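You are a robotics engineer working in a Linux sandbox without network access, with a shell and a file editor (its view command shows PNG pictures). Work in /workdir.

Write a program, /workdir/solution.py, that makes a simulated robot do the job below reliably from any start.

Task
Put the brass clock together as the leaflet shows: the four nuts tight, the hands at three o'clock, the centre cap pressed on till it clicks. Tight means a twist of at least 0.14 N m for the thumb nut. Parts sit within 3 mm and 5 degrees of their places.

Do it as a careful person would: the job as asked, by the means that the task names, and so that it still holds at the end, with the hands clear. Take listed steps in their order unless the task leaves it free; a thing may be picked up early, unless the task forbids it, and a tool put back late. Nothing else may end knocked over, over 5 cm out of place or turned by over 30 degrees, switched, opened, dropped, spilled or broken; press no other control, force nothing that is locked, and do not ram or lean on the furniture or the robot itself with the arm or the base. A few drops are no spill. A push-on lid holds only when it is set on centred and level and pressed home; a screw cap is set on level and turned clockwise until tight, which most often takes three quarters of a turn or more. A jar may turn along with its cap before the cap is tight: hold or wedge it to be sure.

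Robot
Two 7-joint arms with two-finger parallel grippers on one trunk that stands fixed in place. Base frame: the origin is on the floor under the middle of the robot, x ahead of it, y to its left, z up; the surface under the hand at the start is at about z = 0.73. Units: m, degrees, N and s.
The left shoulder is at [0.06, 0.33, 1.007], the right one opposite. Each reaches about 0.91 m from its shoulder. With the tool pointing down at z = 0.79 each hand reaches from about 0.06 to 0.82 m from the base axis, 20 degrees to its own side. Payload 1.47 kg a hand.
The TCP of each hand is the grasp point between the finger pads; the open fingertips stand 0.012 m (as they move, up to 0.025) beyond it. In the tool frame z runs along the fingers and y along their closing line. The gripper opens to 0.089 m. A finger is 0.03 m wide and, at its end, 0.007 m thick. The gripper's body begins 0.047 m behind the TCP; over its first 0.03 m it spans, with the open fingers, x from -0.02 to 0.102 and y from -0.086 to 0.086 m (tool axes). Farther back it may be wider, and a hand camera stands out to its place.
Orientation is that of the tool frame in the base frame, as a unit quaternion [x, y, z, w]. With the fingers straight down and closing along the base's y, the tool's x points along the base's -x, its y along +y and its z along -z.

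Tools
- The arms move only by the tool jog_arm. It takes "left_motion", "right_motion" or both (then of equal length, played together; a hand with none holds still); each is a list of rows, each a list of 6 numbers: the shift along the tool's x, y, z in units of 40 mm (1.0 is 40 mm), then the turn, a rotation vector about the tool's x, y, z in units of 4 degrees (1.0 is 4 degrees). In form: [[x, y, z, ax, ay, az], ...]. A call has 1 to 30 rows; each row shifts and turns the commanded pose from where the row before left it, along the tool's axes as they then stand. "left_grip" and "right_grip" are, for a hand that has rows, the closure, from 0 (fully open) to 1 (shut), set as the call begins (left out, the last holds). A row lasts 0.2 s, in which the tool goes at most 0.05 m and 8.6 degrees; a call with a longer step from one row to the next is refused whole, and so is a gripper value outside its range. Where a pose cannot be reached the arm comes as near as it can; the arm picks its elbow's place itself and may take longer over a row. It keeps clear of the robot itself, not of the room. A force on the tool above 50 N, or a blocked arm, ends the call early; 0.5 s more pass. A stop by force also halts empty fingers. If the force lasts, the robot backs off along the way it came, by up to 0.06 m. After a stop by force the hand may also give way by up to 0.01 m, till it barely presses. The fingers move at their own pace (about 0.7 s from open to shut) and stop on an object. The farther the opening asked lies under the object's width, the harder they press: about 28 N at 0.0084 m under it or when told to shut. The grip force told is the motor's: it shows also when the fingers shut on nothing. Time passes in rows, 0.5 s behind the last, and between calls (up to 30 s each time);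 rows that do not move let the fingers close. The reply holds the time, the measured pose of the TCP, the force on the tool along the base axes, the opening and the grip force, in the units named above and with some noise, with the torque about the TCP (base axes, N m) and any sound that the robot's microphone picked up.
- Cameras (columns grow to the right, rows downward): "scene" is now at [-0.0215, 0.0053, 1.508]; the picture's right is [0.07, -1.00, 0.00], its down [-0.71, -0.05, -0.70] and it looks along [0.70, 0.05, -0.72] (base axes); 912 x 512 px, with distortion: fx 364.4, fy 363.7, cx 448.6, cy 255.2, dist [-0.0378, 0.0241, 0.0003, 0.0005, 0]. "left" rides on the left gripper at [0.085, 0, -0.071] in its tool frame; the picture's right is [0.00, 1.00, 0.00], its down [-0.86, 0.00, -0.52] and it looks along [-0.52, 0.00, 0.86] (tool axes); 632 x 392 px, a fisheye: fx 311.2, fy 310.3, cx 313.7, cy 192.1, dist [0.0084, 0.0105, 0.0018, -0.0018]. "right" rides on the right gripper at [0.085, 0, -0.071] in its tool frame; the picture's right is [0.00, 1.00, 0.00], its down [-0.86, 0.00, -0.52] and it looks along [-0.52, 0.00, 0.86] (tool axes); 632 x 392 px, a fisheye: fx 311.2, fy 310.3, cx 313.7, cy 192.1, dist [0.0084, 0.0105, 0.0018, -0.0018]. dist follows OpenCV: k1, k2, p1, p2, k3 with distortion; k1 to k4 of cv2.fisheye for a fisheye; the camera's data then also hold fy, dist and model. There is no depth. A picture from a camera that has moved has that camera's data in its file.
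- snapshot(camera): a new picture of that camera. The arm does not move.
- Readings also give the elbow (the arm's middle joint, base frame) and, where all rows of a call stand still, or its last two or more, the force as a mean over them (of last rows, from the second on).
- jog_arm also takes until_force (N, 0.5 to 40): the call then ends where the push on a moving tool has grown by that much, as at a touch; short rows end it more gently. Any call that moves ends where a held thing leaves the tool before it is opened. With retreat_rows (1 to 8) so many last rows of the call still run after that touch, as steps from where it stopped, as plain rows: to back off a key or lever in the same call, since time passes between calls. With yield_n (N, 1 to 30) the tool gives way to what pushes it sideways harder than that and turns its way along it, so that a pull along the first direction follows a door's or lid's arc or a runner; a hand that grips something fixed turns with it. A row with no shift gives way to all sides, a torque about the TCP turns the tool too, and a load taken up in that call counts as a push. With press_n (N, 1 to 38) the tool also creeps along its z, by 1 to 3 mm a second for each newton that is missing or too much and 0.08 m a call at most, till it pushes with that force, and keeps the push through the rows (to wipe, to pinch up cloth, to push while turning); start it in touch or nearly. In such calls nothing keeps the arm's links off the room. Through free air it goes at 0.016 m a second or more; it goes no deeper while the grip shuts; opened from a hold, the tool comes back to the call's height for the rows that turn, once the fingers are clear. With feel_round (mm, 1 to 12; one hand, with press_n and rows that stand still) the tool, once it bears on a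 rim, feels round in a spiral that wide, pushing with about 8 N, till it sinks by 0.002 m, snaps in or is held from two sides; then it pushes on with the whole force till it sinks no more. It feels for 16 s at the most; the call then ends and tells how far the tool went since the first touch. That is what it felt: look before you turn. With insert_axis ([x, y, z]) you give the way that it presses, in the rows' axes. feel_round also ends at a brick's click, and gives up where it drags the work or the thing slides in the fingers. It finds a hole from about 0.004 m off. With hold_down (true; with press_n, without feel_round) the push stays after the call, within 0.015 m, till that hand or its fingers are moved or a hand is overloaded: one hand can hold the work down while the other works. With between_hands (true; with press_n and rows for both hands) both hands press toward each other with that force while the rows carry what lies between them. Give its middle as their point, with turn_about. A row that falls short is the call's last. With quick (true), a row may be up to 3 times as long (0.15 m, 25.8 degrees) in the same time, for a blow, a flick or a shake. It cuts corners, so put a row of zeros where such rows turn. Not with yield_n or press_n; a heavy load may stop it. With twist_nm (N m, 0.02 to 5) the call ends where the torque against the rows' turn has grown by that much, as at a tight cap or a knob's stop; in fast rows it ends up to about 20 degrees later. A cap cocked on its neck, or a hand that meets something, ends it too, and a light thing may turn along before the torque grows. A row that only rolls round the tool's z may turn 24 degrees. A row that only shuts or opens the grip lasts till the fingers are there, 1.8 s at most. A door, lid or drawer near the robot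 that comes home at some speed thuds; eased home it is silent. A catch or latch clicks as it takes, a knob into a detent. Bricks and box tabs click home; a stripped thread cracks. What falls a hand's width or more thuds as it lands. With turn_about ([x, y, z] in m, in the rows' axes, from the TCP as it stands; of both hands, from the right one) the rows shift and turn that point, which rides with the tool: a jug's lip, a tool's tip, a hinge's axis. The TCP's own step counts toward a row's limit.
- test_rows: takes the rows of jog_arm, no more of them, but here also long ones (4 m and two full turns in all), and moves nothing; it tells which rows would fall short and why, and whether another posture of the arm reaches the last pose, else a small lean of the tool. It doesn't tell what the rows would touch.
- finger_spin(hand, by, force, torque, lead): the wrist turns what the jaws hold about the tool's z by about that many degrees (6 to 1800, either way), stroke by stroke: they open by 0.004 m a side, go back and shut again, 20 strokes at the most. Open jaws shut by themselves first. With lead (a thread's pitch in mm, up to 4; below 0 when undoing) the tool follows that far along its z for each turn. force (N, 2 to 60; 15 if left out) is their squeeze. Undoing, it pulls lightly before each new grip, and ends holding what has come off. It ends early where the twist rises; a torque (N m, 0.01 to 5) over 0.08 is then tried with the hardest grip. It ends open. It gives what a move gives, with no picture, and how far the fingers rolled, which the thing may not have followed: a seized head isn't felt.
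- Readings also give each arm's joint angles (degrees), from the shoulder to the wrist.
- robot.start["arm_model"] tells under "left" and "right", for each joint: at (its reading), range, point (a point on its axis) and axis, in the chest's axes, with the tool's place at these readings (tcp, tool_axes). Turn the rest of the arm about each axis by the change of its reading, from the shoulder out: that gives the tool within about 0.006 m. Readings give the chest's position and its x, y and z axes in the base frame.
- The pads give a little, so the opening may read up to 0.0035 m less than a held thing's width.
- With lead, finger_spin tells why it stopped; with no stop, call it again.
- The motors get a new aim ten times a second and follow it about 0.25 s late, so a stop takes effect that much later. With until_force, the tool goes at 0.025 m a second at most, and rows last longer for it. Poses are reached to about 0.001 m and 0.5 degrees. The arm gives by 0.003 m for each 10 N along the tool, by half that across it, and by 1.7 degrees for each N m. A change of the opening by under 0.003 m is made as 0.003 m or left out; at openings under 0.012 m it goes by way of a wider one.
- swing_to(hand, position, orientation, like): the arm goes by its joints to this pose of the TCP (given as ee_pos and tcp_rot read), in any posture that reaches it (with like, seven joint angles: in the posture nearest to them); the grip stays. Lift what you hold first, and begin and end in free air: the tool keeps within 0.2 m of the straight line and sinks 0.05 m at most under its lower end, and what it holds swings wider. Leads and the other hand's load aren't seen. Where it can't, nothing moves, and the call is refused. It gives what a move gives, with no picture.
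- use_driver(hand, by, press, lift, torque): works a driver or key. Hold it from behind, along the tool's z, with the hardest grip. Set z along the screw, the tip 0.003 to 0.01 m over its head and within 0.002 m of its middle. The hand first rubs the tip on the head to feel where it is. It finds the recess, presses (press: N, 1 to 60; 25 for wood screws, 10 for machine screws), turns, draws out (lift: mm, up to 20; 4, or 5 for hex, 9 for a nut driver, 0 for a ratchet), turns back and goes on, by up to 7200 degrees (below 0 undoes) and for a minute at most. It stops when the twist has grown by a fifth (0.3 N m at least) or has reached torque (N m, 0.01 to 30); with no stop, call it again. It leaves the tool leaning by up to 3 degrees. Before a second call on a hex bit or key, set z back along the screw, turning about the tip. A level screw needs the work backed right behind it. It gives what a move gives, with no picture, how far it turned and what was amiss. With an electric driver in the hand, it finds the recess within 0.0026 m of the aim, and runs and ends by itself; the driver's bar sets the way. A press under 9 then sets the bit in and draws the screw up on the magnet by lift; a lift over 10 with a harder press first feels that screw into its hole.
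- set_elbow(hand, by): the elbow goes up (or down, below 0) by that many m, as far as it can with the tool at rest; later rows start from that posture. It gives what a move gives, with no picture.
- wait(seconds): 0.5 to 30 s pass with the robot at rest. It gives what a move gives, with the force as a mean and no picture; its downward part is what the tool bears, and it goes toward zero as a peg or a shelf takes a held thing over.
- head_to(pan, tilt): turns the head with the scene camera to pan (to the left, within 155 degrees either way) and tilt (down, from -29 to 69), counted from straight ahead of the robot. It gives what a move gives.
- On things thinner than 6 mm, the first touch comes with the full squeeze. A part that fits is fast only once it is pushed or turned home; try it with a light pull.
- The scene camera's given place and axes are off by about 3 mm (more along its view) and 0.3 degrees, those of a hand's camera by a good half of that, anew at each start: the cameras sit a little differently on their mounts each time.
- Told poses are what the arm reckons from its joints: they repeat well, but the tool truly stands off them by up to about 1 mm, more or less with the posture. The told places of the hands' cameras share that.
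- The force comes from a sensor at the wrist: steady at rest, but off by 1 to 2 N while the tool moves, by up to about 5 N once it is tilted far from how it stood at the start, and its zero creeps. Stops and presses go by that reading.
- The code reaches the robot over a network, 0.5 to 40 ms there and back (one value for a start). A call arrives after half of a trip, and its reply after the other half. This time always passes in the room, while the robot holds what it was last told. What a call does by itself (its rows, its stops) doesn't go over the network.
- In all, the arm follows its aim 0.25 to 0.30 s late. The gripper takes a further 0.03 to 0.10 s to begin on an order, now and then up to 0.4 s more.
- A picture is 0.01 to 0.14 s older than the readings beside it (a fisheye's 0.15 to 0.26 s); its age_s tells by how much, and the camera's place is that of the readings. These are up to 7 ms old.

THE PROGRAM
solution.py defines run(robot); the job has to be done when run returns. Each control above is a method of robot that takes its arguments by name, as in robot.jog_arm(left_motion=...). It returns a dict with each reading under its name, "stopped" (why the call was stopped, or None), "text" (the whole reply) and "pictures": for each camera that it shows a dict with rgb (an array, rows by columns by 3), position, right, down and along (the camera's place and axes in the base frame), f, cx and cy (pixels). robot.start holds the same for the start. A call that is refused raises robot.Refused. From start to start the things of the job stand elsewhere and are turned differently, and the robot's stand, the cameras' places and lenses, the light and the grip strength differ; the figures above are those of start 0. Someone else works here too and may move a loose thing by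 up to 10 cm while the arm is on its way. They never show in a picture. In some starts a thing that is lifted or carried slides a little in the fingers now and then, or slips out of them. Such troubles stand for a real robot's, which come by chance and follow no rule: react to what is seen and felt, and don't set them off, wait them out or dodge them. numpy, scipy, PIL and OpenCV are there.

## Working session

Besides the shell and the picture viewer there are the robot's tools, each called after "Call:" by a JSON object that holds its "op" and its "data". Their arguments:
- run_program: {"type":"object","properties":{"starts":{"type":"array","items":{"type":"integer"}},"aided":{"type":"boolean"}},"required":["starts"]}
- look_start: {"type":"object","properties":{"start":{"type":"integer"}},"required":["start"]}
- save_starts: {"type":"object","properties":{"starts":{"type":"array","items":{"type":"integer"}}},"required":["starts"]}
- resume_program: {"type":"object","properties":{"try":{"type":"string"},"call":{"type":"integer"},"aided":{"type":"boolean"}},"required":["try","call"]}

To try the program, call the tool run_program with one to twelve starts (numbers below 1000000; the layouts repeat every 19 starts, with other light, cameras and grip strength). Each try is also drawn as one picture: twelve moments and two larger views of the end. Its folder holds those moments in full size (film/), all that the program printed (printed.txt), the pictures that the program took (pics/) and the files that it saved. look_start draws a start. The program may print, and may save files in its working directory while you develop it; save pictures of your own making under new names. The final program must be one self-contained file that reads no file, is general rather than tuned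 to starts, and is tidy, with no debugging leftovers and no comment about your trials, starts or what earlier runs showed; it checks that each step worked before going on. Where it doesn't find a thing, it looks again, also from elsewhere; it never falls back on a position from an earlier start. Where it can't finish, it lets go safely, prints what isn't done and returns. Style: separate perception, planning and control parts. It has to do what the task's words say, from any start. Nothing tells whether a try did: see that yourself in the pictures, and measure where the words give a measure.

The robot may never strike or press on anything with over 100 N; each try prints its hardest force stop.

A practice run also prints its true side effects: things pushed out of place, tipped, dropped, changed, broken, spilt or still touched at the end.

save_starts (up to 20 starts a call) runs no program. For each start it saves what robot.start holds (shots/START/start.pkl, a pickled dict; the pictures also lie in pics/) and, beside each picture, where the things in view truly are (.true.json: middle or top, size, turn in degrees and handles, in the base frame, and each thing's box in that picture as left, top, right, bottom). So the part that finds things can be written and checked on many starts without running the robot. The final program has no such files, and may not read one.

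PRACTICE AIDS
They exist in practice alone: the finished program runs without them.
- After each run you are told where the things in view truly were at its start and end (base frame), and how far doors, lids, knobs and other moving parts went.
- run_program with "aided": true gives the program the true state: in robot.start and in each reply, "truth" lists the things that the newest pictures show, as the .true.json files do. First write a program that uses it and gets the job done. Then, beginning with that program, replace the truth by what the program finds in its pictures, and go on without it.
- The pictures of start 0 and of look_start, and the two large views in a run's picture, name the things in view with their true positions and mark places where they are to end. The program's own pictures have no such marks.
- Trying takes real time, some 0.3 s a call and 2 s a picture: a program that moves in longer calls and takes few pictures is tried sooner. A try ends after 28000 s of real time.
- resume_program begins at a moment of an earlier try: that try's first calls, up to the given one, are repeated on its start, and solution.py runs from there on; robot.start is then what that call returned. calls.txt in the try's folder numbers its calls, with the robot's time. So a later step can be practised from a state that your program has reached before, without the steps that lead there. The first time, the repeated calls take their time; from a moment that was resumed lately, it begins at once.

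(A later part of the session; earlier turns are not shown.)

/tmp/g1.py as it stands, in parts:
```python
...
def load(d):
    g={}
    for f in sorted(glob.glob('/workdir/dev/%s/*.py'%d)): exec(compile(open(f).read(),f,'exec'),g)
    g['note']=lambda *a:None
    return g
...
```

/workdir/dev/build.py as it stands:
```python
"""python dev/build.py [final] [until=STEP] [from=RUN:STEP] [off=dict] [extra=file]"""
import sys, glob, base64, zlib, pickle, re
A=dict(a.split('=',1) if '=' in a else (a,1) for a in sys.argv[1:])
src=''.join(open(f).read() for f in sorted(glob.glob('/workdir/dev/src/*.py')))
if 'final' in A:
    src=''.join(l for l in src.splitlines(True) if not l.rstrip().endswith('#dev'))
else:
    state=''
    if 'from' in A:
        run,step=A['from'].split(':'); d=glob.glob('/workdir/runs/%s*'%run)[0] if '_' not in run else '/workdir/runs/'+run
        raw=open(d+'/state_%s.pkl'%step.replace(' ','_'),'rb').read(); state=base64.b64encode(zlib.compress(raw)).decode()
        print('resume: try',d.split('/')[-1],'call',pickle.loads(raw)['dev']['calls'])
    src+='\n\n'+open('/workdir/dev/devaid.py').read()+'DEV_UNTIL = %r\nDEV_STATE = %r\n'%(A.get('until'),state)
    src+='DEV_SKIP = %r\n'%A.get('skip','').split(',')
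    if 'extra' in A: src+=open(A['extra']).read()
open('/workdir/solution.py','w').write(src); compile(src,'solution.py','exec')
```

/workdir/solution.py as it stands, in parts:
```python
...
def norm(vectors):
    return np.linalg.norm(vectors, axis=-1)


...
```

```bash
cd /workdir && sed -n 258,368p dev/src/g_job.py; grep -n "level_at\|\.tops()" dev/src/*.py
```

```text
        self.rig.carry(part.carrier, goal @ inverse(part.place))
        self.set_on_table(part, goal)

    def move_off(self, part, avoid, sides=tuple(SHOULDERS)):
        """Takes a standing part by its usual grip to a bare spot.  Tells whether there was a way to do so."""
        spots = islice(plan_parking(self.bench, part, avoid, sides), 0, 60, 5)
        plan = next(filter(None, (plan_transfer(self.bench, part, spot) for spot in spots)), None)
        if plan is not None:
            self.take(part, plan)
            self.carry_to_table(part, plan.goal)
        return plan is not None

    def put_aside(self, part, avoid, sides=tuple(SHOULDERS)):
        """Brings the part to a bare spot on the table, clear of the points to avoid, in reach of one of those arms."""
        if not isinstance(part.carrier, Arm):
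            if not part.fallen and self.move_off(part, avoid, sides):
                return
            self.pick_up(part)
        goal = plan_setting_down(self.bench, part, avoid)
        if goal is None:
            raise Setback(f"there is no room for the {part.name}")
        self.carry_to_table(part, goal)

    def empty_hands(self, but=None):
        """Sets down what is held: on a bare spot, or else where it was taken from."""
        for part in map(self.rig.held_by, self.rig.arms.values()):
            if part not in (None, but):
                goal = plan_setting_down(self.bench, part, footprint(self.bench.clock))
                self.carry_to_table(part, part.former_pose if goal is None else goal)

    def pick_up(self, part, to_seat=False):
        """Takes a part any way it can be had; first its neighbours, one by one, where they leave the jaws no room."""
        avoid = np.r_[footprint(self.bench.clock), circle(*part.shape.middle(part.pose), 60)[0][:, :2]]
        plan = plan_pick_up(self.bench, part, to_seat)
        for other in neighbours(self.bench, part):
            if plan is None and self.move_off(other, avoid):
                plan = plan_pick_up(self.bench, part, to_seat)
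            elif other in self.bench.wheels and other.carrier is self.bench.clock:
                break
        if plan is not None:
            part.reaches.append(part.pose @ plan.grasp)
        elif part.carrier is None:
            self.sweep_out(part)
        self.take(part, plan)

    def sweep_out(self, part):
        """Moves a part into the open with the shut fingertips, if there is a way; it then has to be found anew."""
        plan = plan_sweep(self.bench, part)
        if plan is None:
            return
        arm, tool, shift = self.rig.arms[plan[0]], *plan[1:]
        part.reaches.append(tool)
        self.rig.travel(arm, at_height(tool, travel_height(tool)), 0)
        arm.home_in(at_height(tool, part.cloud[:, 2].max() + overhang(tool) + 5), 10.0)
        if arm.feel_down(descent(arm.aim[2, 3], tool[2, 3], [], 1.0)):
            arm.move(shifted(arm.aim, -1.2 * UP))
        start = arm.pose; force = arm.force  #dev
        arm.follow([shifted(arm.aim, share * shift) for share in np.linspace(0, 1, int(norm(shift) / 2.5))],
                   until_force=6.0)
        note("  SWEPT", tool, shift, "went", (arm.pose - start)[:3, 3], start[2, 3] - tool[2, 3], force, arm.force, arm.reply["stopped"])  #dev
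        part.put(shifted(part.pose, shift))
        part.misses.clear()
        raise Missing(part)

    def stand_up(self, part, avoid):
        """Sets a fallen part on the table, as nearly upright as the wrist can turn it in one go."""
        self.empty_hands(but=part)
        self.put_aside(part, avoid)
        part.fallen = part.flat or tilt_of(part.pose) > 1
        if part.fallen:
            raise Missing(part)

    def make_ready(self, part):
        """Stands the part up if it has fallen, and moves it if neither arm reaches both it and its seat."""
        bench = self.bench
        if part is bench.front or (part.fallen and part.lies_ready and plan_pick_up(bench, part, to_seat=True)):
            return
        if part.fallen:
            self.stand_up(part, footprint(bench.clock))
        if part.carrier in (None, *bench.trays) and plan_fitting(bench, part) is None:
            self.empty_hands()
            self.put_aside(part, footprint(bench.clock), [best_placed(bench.seat_of(part)[:3, 3])])

    def fetch(self, part):
        """Takes the part so that it can go on its seat."""
        self.empty_hands()
        plan = plan_fitting(self.bench, part)
        if part.lies_ready and (part.fallen or plan is None):
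            self.pick_up(part, to_seat=True)
            return self.rig.rise(part.carrier, pace=5.0)
        self.take(part, plan)
        part.seat = inverse(self.bench.clock.pose) @ plan.goal

    def bring_to_pin(self, part):
        """Brings the part to just over its pin, and lines the two up by sight."""
        if not isinstance(part.carrier, Arm):
            self.fetch(part)
        arm, seat, part.fallen = part.carrier, self.bench.seat_of(part), False
        self.rig.carry(arm, shifted(seat, (part.gates[0] + HEADROOM) * UP) @ inverse(part.place))
        views = [self.rig.look(arm)]
        tool = self.line_up(part, views)
        arm.move(at_height(tool, arm.aim[2, 3]), pace=15.0)
        arm.move(shifted(tool, min(part.gates[0] + 12, arm.aim[2, 3] - tool[2, 3]) * UP), pace=10.0)
        tool = self.line_up(part, views + [self.rig.look(arm)])
        arm.home_in(shifted(tool, (part.gates[0] + 2.5) * UP), 7.0)

    @staticmethod
    def check_hold(part):
        if not part.is_held_by(part.carrier.opening):
            raise Setback(f"the {part.name} has slipped out")

dev/src/c_kit.py:246:    def level_at(self, points, inset=0.0):
dev/src/c_kit.py:249:                       for top, level in self.tops()], axis=0)
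dev/src/c_kit.py:254:        return float(np.max(self.level_at(cloud, 3.0) - cloud[:, 2]))
dev/src/d_perception.py:500:    return lambda points: free(points) & (bench.level_at(points) == level)
dev/src/e_planning.py:192:            if overlap < min(3, len(band)) or tool[2, 3] - below < bench.level_at(point) + 1.2:
dev/src/e_planning.py:210:        if abs(axis[2]) < 0.4 and lowest_point(tool) > bench.level_at(middle) + 1.2:
dev/src/e_planning.py:224:            if lowest_point(tool) > bench.level_at(apply(part.pose, [*spot[:2], 0])) - 0.5:
dev/src/g_job.py:86:        level = self.bench.level_at(part.shape.middle(pose))
dev/src/g_job.py:105:            fits += [fit for level in sorted({TABLE_Z, *(level for _, level in bench.tops())})
```

```bash
cd /workdir && python dev/build.py final && python dev/lint.py; grep -n "note(\|#dev\|DevRobot\|dev_" solution.py | head; python -c "import ast;ast.parse(open('solution.py').read())" && python -c "import solution; print('ok')" && cp solution.py dev/final_049.py && rm -rf dev/src_049 && cp -r dev/src dev/src_049; wc -l solution.py; head -30 solution.py
```

```text
unknown attrs ['Refused', 'finger_spin', 'jog_arm', 'snapshot', 'swing_to', 'wait']
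unused ['_', 'run']
lines 2537 long 0
ok
2537 solution.py
"""Assembles the brass skeleton clock.

Lengths are in mm and angles in degrees, save where the robot is spoken to.
A pose is a 4 x 4 matrix.  The file has these parts: geometry, models of the
kit and the gripper, perception, planning, control, and the job itself.
"""
import re
from collections import Counter
from contextlib import suppress
from copy import copy
from dataclasses import dataclass, field, replace
from functools import cached_property, partial
from itertools import islice, product

import cv2
import numpy as np
from scipy import fft
from scipy.ndimage import minimum_filter
from scipy.optimize import least_squares
from scipy.spatial import cKDTree
from scipy.spatial.transform import Rotation


# =============================================================================
# Geometry
# =============================================================================

UP = np.array([0.0, 0.0, 1.0])
```

Call:
{"op": "run_program", "data": {"starts": [400,401,402,403]}}

```text
start 400: the program ran to its end; ended at 1583 s after 709 calls; force stops 0; side effects: none; picture: runs/049_start400/film.png
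truly, at the start (base frame, m): clock back plate middle [0.791, 0.06, 0.783], turned -78.0 degrees; spring barrel middle [0.698, 0.415, 0.767], turned -82.0 degrees; escape wheel middle [0.618, 0.313, 0.767], turned -82.0 degrees; clock anchor middle [0.606, 0.399, 0.767], turned -82.0 degrees; large clock wheel middle [0.711, 0.321, 0.767], turned -82.0 degrees; medium clock wheel middle [0.722, 0.236, 0.767], turned -82.0 degrees; hour wheel middle [0.628, 0.234, 0.752], turned -82.0 degrees; clock pillar middle [0.663, -0.142, 0.767], turned -98.0 degrees; clock pillar middle [0.656, -0.187, 0.767], turned -98.0 degrees; clock pillar middle [0.649, -0.232, 0.767], turned -98.0 degrees; clock pillar middle [0.643, -0.276, 0.767], turned -98.0 degrees; hour hand middle [0.616, -0.322, 0.748], turned -98.0 degrees; minute hand middle [0.616, -0.363, 0.748], turned -98.0 degrees; clock front plate middle [0.827, -0.129, 0.752], turned -88.0 degrees; clock dial middle [0.815, -0.299, 0.739], turned -86.0 degrees; thumb nut middle [0.605, -0.134, 0.75], turned -98.0 degrees
truly, at the end (base frame, m): clock back plate middle [0.623, 0.002, 0.783], turned -86.0 degrees; spring barrel middle [0.583, 0.017, 0.769], turned -116.0 degrees; escape wheel middle [0.65, -0.005, 0.769], turned -99.0 degrees; clock anchor middle [0.656, 0.024, 0.769], turned -102.0 degrees; large clock wheel middle [0.615, 0.001, 0.769], turned -98.0 degrees; medium clock wheel middle [0.63, -0.027, 0.769], turned -115.0 degrees; hour wheel middle [0.615, 0.001, 0.803], turned -25.0 degrees; clock pillar middle [0.673, 0.064, 0.769], turned -84.0 degrees; clock pillar middle [0.682, -0.052, 0.769], turned -89.0 degrees; clock pillar middle [0.549, 0.055, 0.769], turned -76.0 degrees; clock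 pillar middle [0.558, -0.061, 0.769], turned -74.0 degrees; hour hand middle [0.616, -0.014, 0.815], turned -176.0 degrees; minute hand middle [0.637, 0.003, 0.823], turned -85.0 degrees; clock front plate middle [0.623, 0.002, 0.796], turned -86.0 degrees; clock dial middle [0.615, 0.001, 0.8], turned -85.0 degrees; thumb nut middle [0.673, 0.064, 0.801], turned -102.0 degrees
The clock is together.

start 401: the program ran to its end; ended at 1765 s after 810 calls; force stops 0; side effects: none; picture: runs/049_start401/film.png
truly, at the start (base frame, m): clock back plate middle [0.782, 0.078, 0.783], turned -88.0 degrees; spring barrel middle [0.706, 0.427, 0.767], turned -88.0 degrees; escape wheel middle [0.616, 0.334, 0.767], turned -88.0 degrees; clock anchor middle [0.614, 0.421, 0.767], turned -88.0 degrees; large clock wheel middle [0.709, 0.332, 0.767], turned -88.0 degrees; medium clock wheel middle [0.712, 0.247, 0.767], turned -88.0 degrees; hour wheel middle [0.619, 0.254, 0.752], turned -88.0 degrees; clock pillar middle [0.622, -0.098, 0.767], turned -83.0 degrees; clock pillar middle [0.628, -0.143, 0.767], turned -83.0 degrees; clock pillar middle [0.633, -0.188, 0.767], turned -83.0 degrees; clock pillar middle [0.639, -0.232, 0.767], turned -83.0 degrees; hour hand middle [0.626, -0.283, 0.748], turned -83.0 degrees; minute hand middle [0.638, -0.323, 0.748], turned -83.0 degrees; clock front plate middle [0.812, -0.139, 0.752], turned -82.0 degrees; clock dial middle [0.867, -0.323, 0.739], turned -136.0 degrees; thumb nut middle [0.564, -0.106, 0.75], turned -83.0 degrees
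truly, at the end (base frame, m): clock back plate middle [0.616, 0.019, 0.783], turned -87.0 degrees; spring barrel middle [0.576, 0.035, 0.769], turned -117.0 degrees; escape wheel middle [0.642, 0.011, 0.769], turned -117.0 degrees; clock anchor middle [0.649, 0.04, 0.769], turned -103.0 degrees; large clock wheel middle [0.608, 0.019, 0.769], turned -117.0 degrees; medium clock wheel middle [0.622, -0.01, 0.769], turned -112.0 degrees; hour wheel middle [0.608, 0.019, 0.803], turned -25.0 degrees; clock pillar middle [0.668, 0.081, 0.769], turned -72.0 degrees; clock pillar middle [0.674, -0.036, 0.769], turned -77.0 degrees; clock pillar middle [0.543, 0.073, 0.769], turned -57.0 degrees; clock pillar middle [0.55, -0.042, 0.769], turned -58.0 degrees; hour hand middle [0.609, 0.004, 0.815], turned -177.0 degrees; minute hand middle [0.63, 0.02, 0.823], turned -87.0 degrees; clock front plate middle [0.616, 0.02, 0.796], turned -87.0 degrees; clock dial middle [0.609, 0.019, 0.8], turned -87.0 degrees; thumb nut middle [0.667, 0.08, 0.801], turned -88.0 degrees
Setback: what the left hand held has slipped out
The clock is together.

start 402: the program ran to its end; ended at 1913 s after 880 calls; force stops 0; side effects: none; picture: runs/049_start402/film.png
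truly, at the start (base frame, m): clock back plate middle [0.757, 0.064, 0.783], turned -99.0 degrees; spring barrel middle [0.711, 0.409, 0.767], turned -93.0 degrees; escape wheel middle [0.613, 0.324, 0.767], turned -93.0 degrees; clock anchor middle [0.618, 0.411, 0.767], turned -93.0 degrees; large clock wheel middle [0.706, 0.314, 0.767], turned -93.0 degrees; medium clock wheel middle [0.701, 0.229, 0.767], turned -93.0 degrees; hour wheel middle [0.609, 0.244, 0.752], turned -93.0 degrees; clock pillar middle [0.632, -0.123, 0.767], turned -93.0 degrees; clock pillar middle [0.63, -0.168, 0.767], turned -93.0 degrees; clock pillar middle [0.627, -0.213, 0.767], turned -93.0 degrees; clock pillar middle [0.624, -0.258, 0.767], turned -93.0 degrees; hour hand middle [0.602, -0.306, 0.748], turned -93.0 degrees; minute hand middle [0.606, -0.347, 0.748], turned -93.0 degrees; clock front plate middle [0.756, -0.14, 0.752], turned -91.0 degrees; clock dial middle [0.801, -0.342, 0.739], turned -109.0 degrees; thumb nut middle [0.574, -0.12, 0.75], turned -93.0 degrees
truly, at the end (base frame, m): clock back plate middle [0.612, 0.019, 0.783], turned -91.0 degrees; spring barrel middle [0.574, 0.037, 0.769], turned -141.0 degrees; escape wheel middle [0.638, 0.009, 0.769], turned -121.0 degrees; clock anchor middle [0.647, 0.037, 0.769], turned -107.0 degrees; large clock wheel middle [0.604, 0.019, 0.769], turned -121.0 degrees; medium clock wheel middle [0.617, -0.012, 0.769], turned -136.0 degrees; hour wheel middle [0.604, 0.019, 0.803], turned -51.0 degrees; clock pillar middle [0.668, 0.075, 0.769], turned -83.0 degrees; clock pillar middle [0.666, -0.04, 0.769], turned -81.0 degrees; clock pillar middle [0.544, 0.078, 0.769], turned -69.0 degrees; clock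 pillar middle [0.542, -0.039, 0.769], turned -80.0 degrees; hour hand middle [0.604, 0.004, 0.815], turned 179.0 degrees; minute hand middle [0.626, 0.018, 0.823], turned -91.0 degrees; clock front plate middle [0.612, 0.018, 0.796], turned -91.0 degrees; clock dial middle [0.604, 0.018, 0.8], turned -91.0 degrees; thumb nut middle [0.667, 0.076, 0.801], turned -78.0 degrees
Setback: the nut 2 is not where it was
Setback: what the right hand held has slipped out
Setback: the dial is not where it was
The clock is together.

start 403: the program ran to its end; ended at 1623 s after 743 calls; force stops 0; side effects: none; picture: runs/049_start403/film.png
truly, at the start (base frame, m): clock back plate middle [0.802, 0.047, 0.783], turned -87.0 degrees; spring barrel middle [0.77, 0.388, 0.767], turned -119.0 degrees; escape wheel middle [0.646, 0.353, 0.767], turned -119.0 degrees; clock anchor middle [0.687, 0.43, 0.767], turned -119.0 degrees; large clock wheel middle [0.725, 0.305, 0.767], turned -119.0 degrees; medium clock wheel middle [0.684, 0.23, 0.767], turned -119.0 degrees; hour wheel middle [0.608, 0.283, 0.752], turned -119.0 degrees; clock pillar middle [0.667, -0.11, 0.767], turned -90.0 degrees; clock pillar middle [0.667, -0.155, 0.767], turned -90.0 degrees; clock pillar middle [0.668, -0.2, 0.767], turned -90.0 degrees; clock pillar middle [0.668, -0.245, 0.767], turned -90.0 degrees; hour hand middle [0.648, -0.294, 0.748], turned -90.0 degrees; minute hand middle [0.654, -0.335, 0.748], turned -90.0 degrees; clock front plate middle [0.809, -0.132, 0.752], turned -92.0 degrees; clock dial middle [0.846, -0.305, 0.739], turned -89.0 degrees; thumb nut middle [0.609, -0.11, 0.75], turned -90.0 degrees
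truly, at the end (base frame, m): clock back plate middle [0.619, 0.003, 0.783], turned -86.0 degrees; spring barrel middle [0.58, 0.018, 0.769], turned -145.0 degrees; escape wheel middle [0.646, -0.005, 0.769], turned -140.0 degrees; clock anchor middle [0.653, 0.025, 0.769], turned -100.0 degrees; large clock wheel middle [0.612, 0.002, 0.769], turned -141.0 degrees; medium clock wheel middle [0.627, -0.026, 0.769], turned -147.0 degrees; hour wheel middle [0.612, 0.003, 0.803], turned -66.0 degrees; clock pillar middle [0.67, 0.064, 0.769], turned -76.0 degrees; clock pillar middle [0.678, -0.051, 0.769], turned -92.0 degrees; clock pillar middle [0.546, 0.056, 0.769], turned -75.0 degrees; clock pillar middle [0.554, -0.059, 0.769], turned -79.0 degrees; hour hand middle [0.613, -0.013, 0.815], turned -176.0 degrees; minute hand middle [0.634, 0.004, 0.823], turned -86.0 degrees; clock front plate middle [0.619, 0.003, 0.796], turned -86.0 degrees; clock dial middle [0.611, 0.003, 0.8], turned -86.0 degrees; thumb nut middle [0.67, 0.065, 0.801], turned -88.0 degrees
The clock is together.
```

```bash
cd /workdir && cmp solution.py dev/final_049.py && echo same && ls runs/049_start400 runs/049_start400/film && for s in 400 401 402 403; do echo $s; cat runs/049_start$s/printed.txt; grep -c snap runs/049_start$s/calls.txt; grep -i "finger_spin" runs/049_start$s/calls.txt | cut -c1-220 | head -8; done
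```

```text
same
runs/049_start400:
calls.txt
film
film.png
pics
printed.txt
solution.py

runs/049_start400/film:
00_0s.png
01_45s.png
02_94s.png
03_139s.png
04_196s.png
05_273s.png
06_421s.png
07_589s.png
08_814s.png
09_1075s.png
10_1393s.png
11_1583s.png
400
The clock is together.
114
419 706.7 s finger_spin
420 771.3 s finger_spin
458 882.6 s finger_spin
459 957.0 s finger_spin
495 1075.5 s finger_spin
496 1139.0 s finger_spin
532 1256.2 s finger_spin
533 1321.0 s finger_spin
401
Setback: what the left hand held has slipped out
The clock is together.
132
462 806.4 s finger_spin
463 870.1 s finger_spin
502 992.2 s finger_spin
503 1056.0 s finger_spin
539 1171.1 s finger_spin
540 1235.6 s finger_spin
576 1352.0 s finger_spin
577 1416.5 s finger_spin
402
Setback: the nut 2 is not where it was
Setback: what the right hand held has slipped out
Setback: the dial is not where it was
The clock is together.
152
411 674.0 s finger_spin
412 740.5 s finger_spin
413 751.6 s finger_spin
482 917.9 s finger_spin
483 981.7 s finger_spin
520 1100.8 s finger_spin
521 1164.2 s finger_spin
612 1389.7 s finger_spin
403
The clock is together.
119
435 713.1 s finger_spin
436 776.5 s finger_spin
474 895.4 s finger_spin
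475 958.7 s finger_spin
511 1072.9 s finger_spin
512 1136.6 s finger_spin
515 1149.4 s finger_spin
551 1264.7 s finger_spin
```

View /workdir/runs/049_start402/film.png

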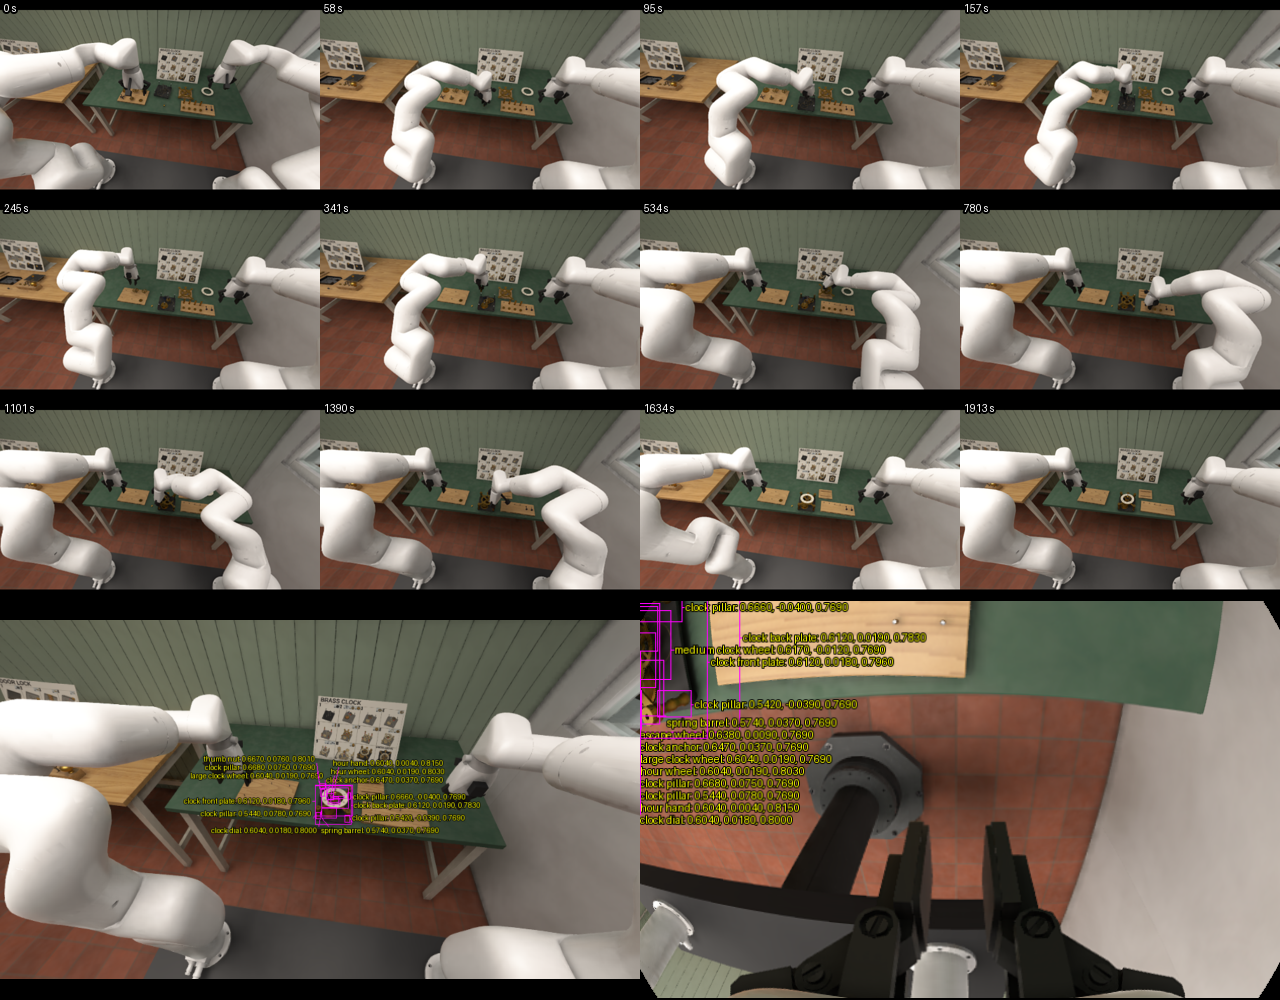

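```bash
cd /workdir && cat > /tmp/last.py <<'E'
import sys,glob,cv2,numpy as np
ims=[]
for d in sys.argv[1:]:
    fs=sorted(f for f in glob.glob(d+'/pics/*.png') if 'scene' not in f)
    f=fs[-1]; im=cv2.imread(f); im=cv2.resize(im[20:330,130:500],None,fx=1.7,fy=1.7,interpolation=cv2.INTER_CUBIC)
    cv2.putText(im,d.split('/')[-1]+' '+f.split('/')[-1],(5,18),0,0.6,(0,255,255),1); ims.append(im)
while len(ims)%2: ims.append(ims[0]*0)
cv2.imwrite('/tmp/a.png',np.vstack([np.hstack(ims[i:i+2]) for i in range(0,len(ims),2)]))
E
python /tmp/last.py runs/049_start40[0-3]; ls runs/049_start400/pics | tail -4
```

```text
749_right.json
749_right.png
764_right.json
764_right.png
```

View /tmp/a.png

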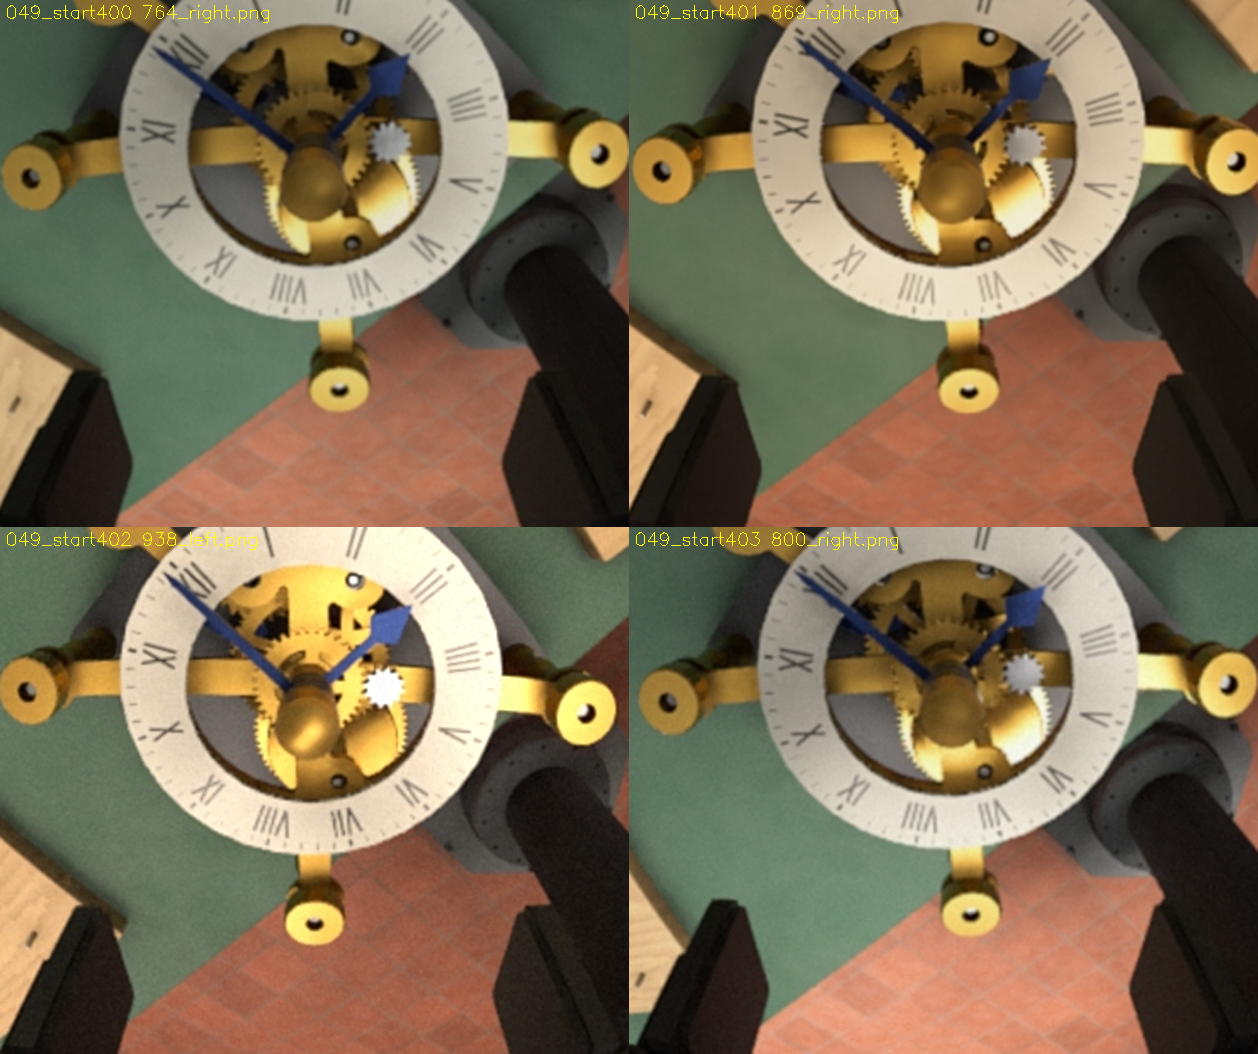

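Call:
{"op": "run_program", "data": {"starts": [404,405,406]}}

```text
start 404: the program ran to its end; ended at 1688 s after 780 calls; force stops 0; side effects: none; picture: runs/050_start404/film.png
truly, at the start (base frame, m): clock back plate middle [0.711, 0.042, 0.783], turned -81.0 degrees; spring barrel middle [0.708, 0.431, 0.767], turned -61.0 degrees; escape wheel middle [0.67, 0.307, 0.767], turned -61.0 degrees; clock anchor middle [0.628, 0.383, 0.767], turned -61.0 degrees; large clock wheel middle [0.754, 0.348, 0.767], turned -61.0 degrees; medium clock wheel middle [0.795, 0.273, 0.767], turned -61.0 degrees; hour wheel middle [0.709, 0.237, 0.752], turned -61.0 degrees; clock pillar middle [0.655, -0.126, 0.767], turned -96.0 degrees; clock pillar middle [0.651, -0.171, 0.767], turned -96.0 degrees; clock pillar middle [0.646, -0.216, 0.767], turned -96.0 degrees; clock pillar middle [0.641, -0.26, 0.767], turned -96.0 degrees; hour hand middle [0.616, -0.307, 0.748], turned -96.0 degrees; minute hand middle [0.619, -0.348, 0.748], turned -96.0 degrees; clock front plate middle [0.78, -0.134, 0.752], turned -90.0 degrees; clock dial middle [0.83, -0.307, 0.739], turned -102.0 degrees; thumb nut middle [0.598, -0.12, 0.75], turned -96.0 degrees
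truly, at the end (base frame, m): clock back plate middle [0.616, 0.02, 0.783], turned -88.0 degrees; spring barrel middle [0.576, 0.036, 0.769], turned -99.0 degrees; escape wheel middle [0.642, 0.011, 0.769], turned -92.0 degrees; clock anchor middle [0.65, 0.04, 0.769], turned -104.0 degrees; large clock wheel middle [0.608, 0.019, 0.769], turned -92.0 degrees; medium clock wheel middle [0.621, -0.01, 0.769], turned -2.0 degrees; hour wheel middle [0.608, 0.019, 0.803], turned -32.0 degrees; clock pillar middle [0.668, 0.079, 0.769], turned -84.0 degrees; clock pillar middle [0.671, -0.037, 0.769], turned -79.0 degrees; clock pillar middle [0.544, 0.076, 0.769], turned -63.0 degrees; clock pillar middle [0.548, -0.04, 0.769], turned -78.0 degrees; hour hand middle [0.609, 0.005, 0.815], turned -178.0 degrees; minute hand middle [0.629, 0.02, 0.823], turned -89.0 degrees; clock front plate middle [0.616, 0.02, 0.796], turned -89.0 degrees; clock dial middle [0.609, 0.02, 0.8], turned -89.0 degrees; thumb nut middle [0.669, 0.079, 0.801], turned -107.0 degrees
Setback: the nut 4 is not where it was
Setback: what the left hand held has slipped out
The clock is together.

start 405: the program ran to its end; ended at 1669 s after 752 calls; force stops 0; side effects: none; picture: runs/050_start405/film.png
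truly, at the start (base frame, m): clock back plate middle [0.698, 0.059, 0.783], turned -92.0 degrees; spring barrel middle [0.799, 0.407, 0.767], turned -116.0 degrees; escape wheel middle [0.676, 0.367, 0.767], turned -116.0 degrees; clock anchor middle [0.715, 0.445, 0.767], turned -116.0 degrees; large clock wheel middle [0.758, 0.322, 0.767], turned -116.0 degrees; medium clock wheel middle [0.72, 0.245, 0.767], turned -116.0 degrees; hour wheel middle [0.641, 0.295, 0.752], turned -116.0 degrees; clock pillar middle [0.637, -0.098, 0.767], turned -90.0 degrees; clock pillar middle [0.637, -0.143, 0.767], turned -90.0 degrees; clock pillar middle [0.637, -0.188, 0.767], turned -90.0 degrees; clock pillar middle [0.637, -0.233, 0.767], turned -90.0 degrees; hour hand middle [0.616, -0.282, 0.748], turned -90.0 degrees; minute hand middle [0.623, -0.323, 0.748], turned -90.0 degrees; clock front plate middle [0.778, -0.132, 0.752], turned -80.0 degrees; clock dial middle [0.834, -0.34, 0.739], turned -144.0 degrees; thumb nut middle [0.579, -0.098, 0.75], turned -90.0 degrees
truly, at the end (base frame, m): clock back plate middle [0.614, 0.019, 0.783], turned -89.0 degrees; spring barrel middle [0.576, 0.036, 0.769], turned -143.0 degrees; escape wheel middle [0.641, 0.011, 0.769], turned -142.0 degrees; clock anchor middle [0.648, 0.039, 0.769], turned -105.0 degrees; large clock wheel middle [0.607, 0.019, 0.769], turned -141.0 degrees; medium clock wheel middle [0.62, -0.01, 0.769], turned -156.0 degrees; hour wheel middle [0.607, 0.019, 0.803], turned -66.0 degrees; clock pillar middle [0.667, 0.078, 0.769], turned -97.0 degrees; clock pillar middle [0.67, -0.038, 0.769], turned -83.0 degrees; clock pillar middle [0.543, 0.075, 0.769], turned -67.0 degrees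; clock pillar middle [0.546, -0.041, 0.769], turned -83.0 degrees; hour hand middle [0.607, 0.004, 0.815], turned -179.0 degrees; minute hand middle [0.628, 0.019, 0.823], turned -88.0 degrees; clock front plate middle [0.615, 0.019, 0.796], turned -88.0 degrees; clock dial middle [0.607, 0.019, 0.8], turned -88.0 degrees; thumb nut middle [0.667, 0.079, 0.801], turned -70.0 degrees
Setback: what the left hand held has slipped out
The clock is together.

start 406: the program ran to its end; ended at 1652 s after 752 calls; force stops 0; side effects: none; picture: runs/050_start406/film.png
truly, at the start (base frame, m): clock back plate middle [0.73, 0.059, 0.783], turned -107.0 degrees; spring barrel middle [0.693, 0.422, 0.767], turned -92.0 degrees; escape wheel middle [0.597, 0.335, 0.767], turned -92.0 degrees; clock anchor middle [0.6, 0.422, 0.767], turned -92.0 degrees; large clock wheel middle [0.69, 0.327, 0.767], turned -92.0 degrees; medium clock wheel middle [0.687, 0.242, 0.767], turned -92.0 degrees; hour wheel middle [0.594, 0.255, 0.752], turned -92.0 degrees; clock pillar middle [0.63, -0.104, 0.767], turned -83.0 degrees; clock pillar middle [0.635, -0.149, 0.767], turned -83.0 degrees; clock pillar middle [0.641, -0.194, 0.767], turned -83.0 degrees; clock pillar middle [0.646, -0.239, 0.767], turned -83.0 degrees; hour hand middle [0.632, -0.29, 0.748], turned -83.0 degrees; minute hand middle [0.643, -0.329, 0.748], turned -83.0 degrees; clock front plate middle [0.784, -0.121, 0.752], turned -89.0 degrees; clock dial middle [0.814, -0.263, 0.739], turned -87.0 degrees; thumb nut middle [0.572, -0.111, 0.75], turned -83.0 degrees
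truly, at the end (base frame, m): clock back plate middle [0.613, 0.022, 0.783], turned -90.0 degrees; spring barrel middle [0.574, 0.039, 0.769], turned -138.0 degrees; escape wheel middle [0.639, 0.013, 0.769], turned -119.0 degrees; clock anchor middle [0.647, 0.041, 0.769], turned -106.0 degrees; large clock wheel middle [0.606, 0.022, 0.769], turned -119.0 degrees; medium clock wheel middle [0.618, -0.008, 0.769], turned -135.0 degrees; hour wheel middle [0.605, 0.022, 0.803], turned -44.0 degrees; clock pillar middle [0.667, 0.081, 0.769], turned -61.0 degrees; clock pillar middle [0.668, -0.035, 0.769], turned -82.0 degrees; clock pillar middle [0.543, 0.079, 0.769], turned -45.0 degrees; clock pillar middle [0.544, -0.036, 0.769], turned -60.0 degrees; hour hand middle [0.606, 0.007, 0.815], turned -180.0 degrees; minute hand middle [0.627, 0.023, 0.823], turned -90.0 degrees; clock front plate middle [0.613, 0.023, 0.796], turned -90.0 degrees; clock dial middle [0.606, 0.023, 0.8], turned -90.0 degrees; thumb nut middle [0.667, 0.081, 0.801], turned -77.0 degrees
Setback: the nut 4 is not where it was
The clock is together.
```

```bash
cd /workdir && cmp solution.py dev/final_049.py && echo same; sed -i 's/im\[20:330,130:500\],None,fx=1.7,fy=1.7/im[0:300,110:530],None,fx=1.5,fy=1.5/' /tmp/last.py; python /tmp/last.py runs/050_start40[4-6]; for s in 404 406; do grep -n finger_spin runs/050_start$s/calls.txt | cut -d: -f2 | tr '\n' ';'; echo; done
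```

```text
same
401 670.4 s finger_spin;402 733.6 s finger_spin;440 851.6 s finger_spin;441 915.1 s finger_spin;477 1029.7 s finger_spin;478 1093.5 s finger_spin;546 1252.6 s finger_spin;547 1315.7 s finger_spin;
410 692.9 s finger_spin;411 757.1 s finger_spin;450 869.3 s finger_spin;451 943.3 s finger_spin;488 1062.1 s finger_spin;489 1134.5 s finger_spin;557 1297.4 s finger_spin;558 1363.8 s finger_spin;
```

View /tmp/a.png

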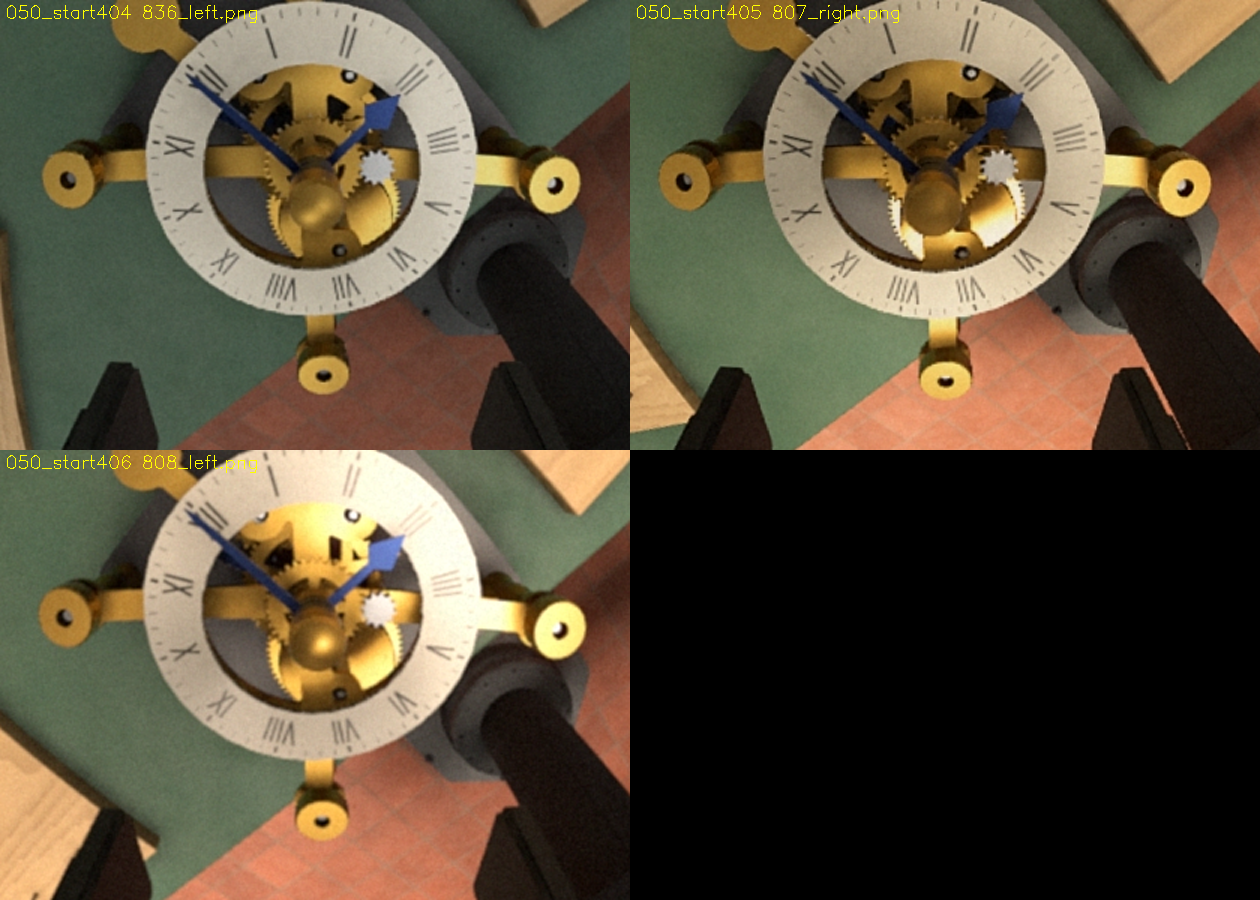

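Call:
{"op": "run_program", "data": {"starts": [407,408,409]}}

```text
start 407: the program ran to its end; ended at 1544 s after 692 calls; force stops 0; side effects: none; picture: runs/051_start407/film.png
truly, at the start (base frame, m): clock back plate middle [0.742, 0.081, 0.783], turned -86.0 degrees; spring barrel middle [0.718, 0.425, 0.767], turned -88.0 degrees; escape wheel middle [0.628, 0.332, 0.767], turned -88.0 degrees; clock anchor middle [0.626, 0.419, 0.767], turned -88.0 degrees; large clock wheel middle [0.721, 0.33, 0.767], turned -88.0 degrees; medium clock wheel middle [0.724, 0.245, 0.767], turned -88.0 degrees; hour wheel middle [0.63, 0.252, 0.752], turned -88.0 degrees; clock pillar middle [0.655, -0.088, 0.767], turned -89.0 degrees; clock pillar middle [0.656, -0.133, 0.767], turned -89.0 degrees; clock pillar middle [0.657, -0.178, 0.767], turned -89.0 degrees; clock pillar middle [0.657, -0.223, 0.767], turned -89.0 degrees; hour hand middle [0.638, -0.273, 0.748], turned -89.0 degrees; minute hand middle [0.645, -0.314, 0.748], turned -89.0 degrees; clock front plate middle [0.8, -0.137, 0.752], turned -87.0 degrees; clock dial middle [0.764, -0.301, 0.739], turned -101.0 degrees; thumb nut middle [0.597, -0.089, 0.75], turned -89.0 degrees
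truly, at the end (base frame, m): clock back plate middle [0.614, 0.027, 0.783], turned -86.0 degrees; spring barrel middle [0.575, 0.042, 0.769], turned -116.0 degrees; escape wheel middle [0.641, 0.02, 0.769], turned -116.0 degrees; clock anchor middle [0.648, 0.049, 0.769], turned -102.0 degrees; large clock wheel middle [0.607, 0.027, 0.769], turned -116.0 degrees; medium clock wheel middle [0.622, -0.002, 0.769], turned -110.0 degrees; hour wheel middle [0.607, 0.027, 0.803], turned -18.0 degrees; clock pillar middle [0.665, 0.089, 0.769], turned -94.0 degrees; clock pillar middle [0.673, -0.027, 0.769], turned -78.0 degrees; clock pillar middle [0.541, 0.08, 0.769], turned -79.0 degrees; clock pillar middle [0.549, -0.036, 0.769], turned -80.0 degrees; hour hand middle [0.608, 0.012, 0.815], turned -176.0 degrees; minute hand middle [0.629, 0.028, 0.823], turned -86.0 degrees; clock front plate middle [0.614, 0.027, 0.796], turned -86.0 degrees; clock dial middle [0.607, 0.027, 0.8], turned -86.0 degrees; thumb nut middle [0.665, 0.089, 0.801], turned -88.0 degrees
The clock is together.

start 408: the program ran to its end; ended at 1843 s after 849 calls; force stops 0; side effects: none; picture: runs/051_start408/film.png
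truly, at the start (base frame, m): clock back plate middle [0.701, 0.041, 0.783], turned -94.0 degrees; spring barrel middle [0.667, 0.406, 0.767], turned -83.0 degrees; escape wheel middle [0.587, 0.305, 0.767], turned -83.0 degrees; clock anchor middle [0.575, 0.391, 0.767], turned -83.0 degrees; large clock wheel middle [0.679, 0.312, 0.767], turned -83.0 degrees; medium clock wheel middle [0.69, 0.228, 0.767], turned -83.0 degrees; hour wheel middle [0.597, 0.226, 0.752], turned -83.0 degrees; clock pillar middle [0.656, -0.098, 0.767], turned -87.0 degrees; clock pillar middle [0.658, -0.143, 0.767], turned -87.0 degrees; clock pillar middle [0.661, -0.188, 0.767], turned -87.0 degrees; clock pillar middle [0.663, -0.233, 0.767], turned -87.0 degrees; hour hand middle [0.646, -0.283, 0.748], turned -87.0 degrees; minute hand middle [0.654, -0.323, 0.748], turned -87.0 degrees; clock front plate middle [0.819, -0.139, 0.752], turned -86.0 degrees; clock dial middle [0.772, -0.312, 0.739], turned -97.0 degrees; thumb nut middle [0.598, -0.101, 0.75], turned -87.0 degrees
truly, at the end (base frame, m): clock back plate middle [0.613, 0.019, 0.783], turned -87.0 degrees; spring barrel middle [0.573, 0.034, 0.769], turned -117.0 degrees; escape wheel middle [0.639, 0.01, 0.769], turned -99.0 degrees; clock anchor middle [0.646, 0.04, 0.769], turned -103.0 degrees; large clock wheel middle [0.605, 0.018, 0.769], turned -98.0 degrees; medium clock wheel middle [0.619, -0.011, 0.769], turned -114.0 degrees; hour wheel middle [0.605, 0.018, 0.803], turned -25.0 degrees; clock pillar middle [0.664, 0.08, 0.769], turned -79.0 degrees; clock pillar middle [0.67, -0.037, 0.769], turned -77.0 degrees; clock pillar middle [0.54, 0.073, 0.769], turned -65.0 degrees; clock pillar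 middle [0.546, -0.043, 0.769], turned -125.0 degrees; hour hand middle [0.606, 0.004, 0.815], turned -177.0 degrees; minute hand middle [0.626, 0.02, 0.823], turned -87.0 degrees; clock front plate middle [0.612, 0.019, 0.796], turned -87.0 degrees; clock dial middle [0.605, 0.018, 0.8], turned -87.0 degrees; thumb nut middle [0.664, 0.079, 0.801], turned -91.0 degrees
Setback: what the right hand held has slipped out
Setback: what the right hand held has slipped out
Setback: what the right hand held has slipped out
The clock is together.

start 409: the program ran to its end; ended at 1657 s after 763 calls; force stops 0; side effects: none; picture: runs/051_start409/film.png
truly, at the start (base frame, m): clock back plate middle [0.735, 0.058, 0.783], turned -106.0 degrees; spring barrel middle [0.831, 0.396, 0.767], turned -122.0 degrees; escape wheel middle [0.704, 0.369, 0.767], turned -122.0 degrees; clock anchor middle [0.751, 0.443, 0.767], turned -122.0 degrees; large clock wheel middle [0.781, 0.315, 0.767], turned -122.0 degrees; medium clock wheel middle [0.735, 0.243, 0.767], turned -122.0 degrees; hour wheel middle [0.662, 0.301, 0.752], turned -122.0 degrees; clock pillar middle [0.653, -0.142, 0.767], turned -94.0 degrees; clock pillar middle [0.651, -0.187, 0.767], turned -94.0 degrees; clock pillar middle [0.648, -0.232, 0.767], turned -94.0 degrees; clock pillar middle [0.645, -0.277, 0.767], turned -94.0 degrees; hour hand middle [0.622, -0.325, 0.748], turned -94.0 degrees; minute hand middle [0.626, -0.366, 0.748], turned -94.0 degrees; clock front plate middle [0.789, -0.124, 0.752], turned -92.0 degrees; clock dial middle [0.762, -0.296, 0.739], turned -77.0 degrees; thumb nut middle [0.595, -0.139, 0.75], turned -94.0 degrees
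truly, at the end (base frame, m): clock back plate middle [0.622, 0.003, 0.783], turned -86.0 degrees; spring barrel middle [0.582, 0.018, 0.769], turned -142.0 degrees; escape wheel middle [0.648, -0.005, 0.769], turned -140.0 degrees; clock anchor middle [0.655, 0.025, 0.769], turned -103.0 degrees; large clock wheel middle [0.614, 0.003, 0.769], turned -142.0 degrees; medium clock wheel middle [0.629, -0.026, 0.769], turned -156.0 degrees; hour wheel middle [0.615, 0.003, 0.803], turned -61.0 degrees; clock pillar middle [0.673, 0.065, 0.769], turned -79.0 degrees; clock pillar middle [0.68, -0.051, 0.769], turned -93.0 degrees; clock pillar middle [0.549, 0.057, 0.769], turned -78.0 degrees; clock pillar middle [0.557, -0.059, 0.769], turned -77.0 degrees; hour hand middle [0.615, -0.012, 0.815], turned -176.0 degrees; minute hand middle [0.636, 0.004, 0.823], turned -86.0 degrees; clock front plate middle [0.622, 0.004, 0.796], turned -86.0 degrees; clock dial middle [0.615, 0.004, 0.8], turned -86.0 degrees; thumb nut middle [0.672, 0.065, 0.801], turned 6.0 degrees
Setback: the nut 3 is not where it was
The clock is together.
```

```bash
cd /workdir && cmp solution.py dev/final_049.py && cmp solution.py runs/051_start409/solution.py && echo same; python /tmp/last.py runs/051_start40[7-9]; cat runs/051_start409/pics/$(ls runs/051_start409/pics | grep json | tail -1); echo
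cat > /tmp/nut.py <<'E'
import glob,cv2,json,numpy as np
ends={400:(.682,-.052),401:(.674,-.036),402:(.666,-.040),403:(.678,-.051),404:(.671,-.037),405:(.670,-.038),406:(.668,-.035),407:(.673,-.027),408:(.670,-.037),409:(.680,-.051)}
ims=[]
for s,(x,y) in ends.items():
    d=glob.glob('runs/0[45]?_start%d'%s)[0]
    for f in sorted(glob.glob(d+'/pics/*.json'),reverse=True):
        if 'scene' in f or 'true' in f: continue
        c=json.load(open(f)); p=np.array([x,y,.803])-c['position']
        q=np.array([p@c['right'],p@c['down'],p@c['along']]); r=np.hypot(*q[:2]); th=np.arctan2(r,q[2])
        u,v=c['cx']+c['f']*th*q[0]/r,c['cy']+c['f']*th*q[1]/r
        if 45<u<587 and 45<v<300 and np.linalg.norm(p)<.24:
            im=cv2.imread(f[:-4]+'png')[int(v)-42:int(v)+42,int(u)-42:int(u)+42]
            im=cv2.resize(im,None,fx=3,fy=3,interpolation=cv2.INTER_CUBIC)
            cv2.putText(im,'%d %s'%(s,f.split('/')[-1][:-5]),(4,16),0,.5,(0,255,255),1); ims.append(im); break
cv2.imwrite('/tmp/b.png',np.vstack([np.hstack(ims[:5]),np.hstack(ims[5:])]))
E
python /tmp/nut.py; cat runs/0{49,50,51}_start40?/printed.txt | sort | uniq -c; grep -n "open(\|pickle\|imread\|imwrite\|truth\|np.load" solution.py
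```

```text
same
{"position": [0.6453, -0.0283, 0.9483], "right": [-0.704, -0.7101, -0.0049], "down": [-0.6097, 0.6008, 0.5169], "along": [-0.3641, 0.367, -0.856], "f": 311.2, "cx": 313.7, "cy": 192.1, "fy": 310.3, "dist": [0.0084, 0.0105, 0.0018, -0.0018], "model": "fisheye", "age_s": 0.253}
      1 Setback: the dial is not where it was
      1 Setback: the nut 2 is not where it was
      1 Setback: the nut 3 is not where it was
      2 Setback: the nut 4 is not where it was
      3 Setback: what the left hand held has slipped out
      4 Setback: what the right hand held has slipped out
     10 The clock is together.
```

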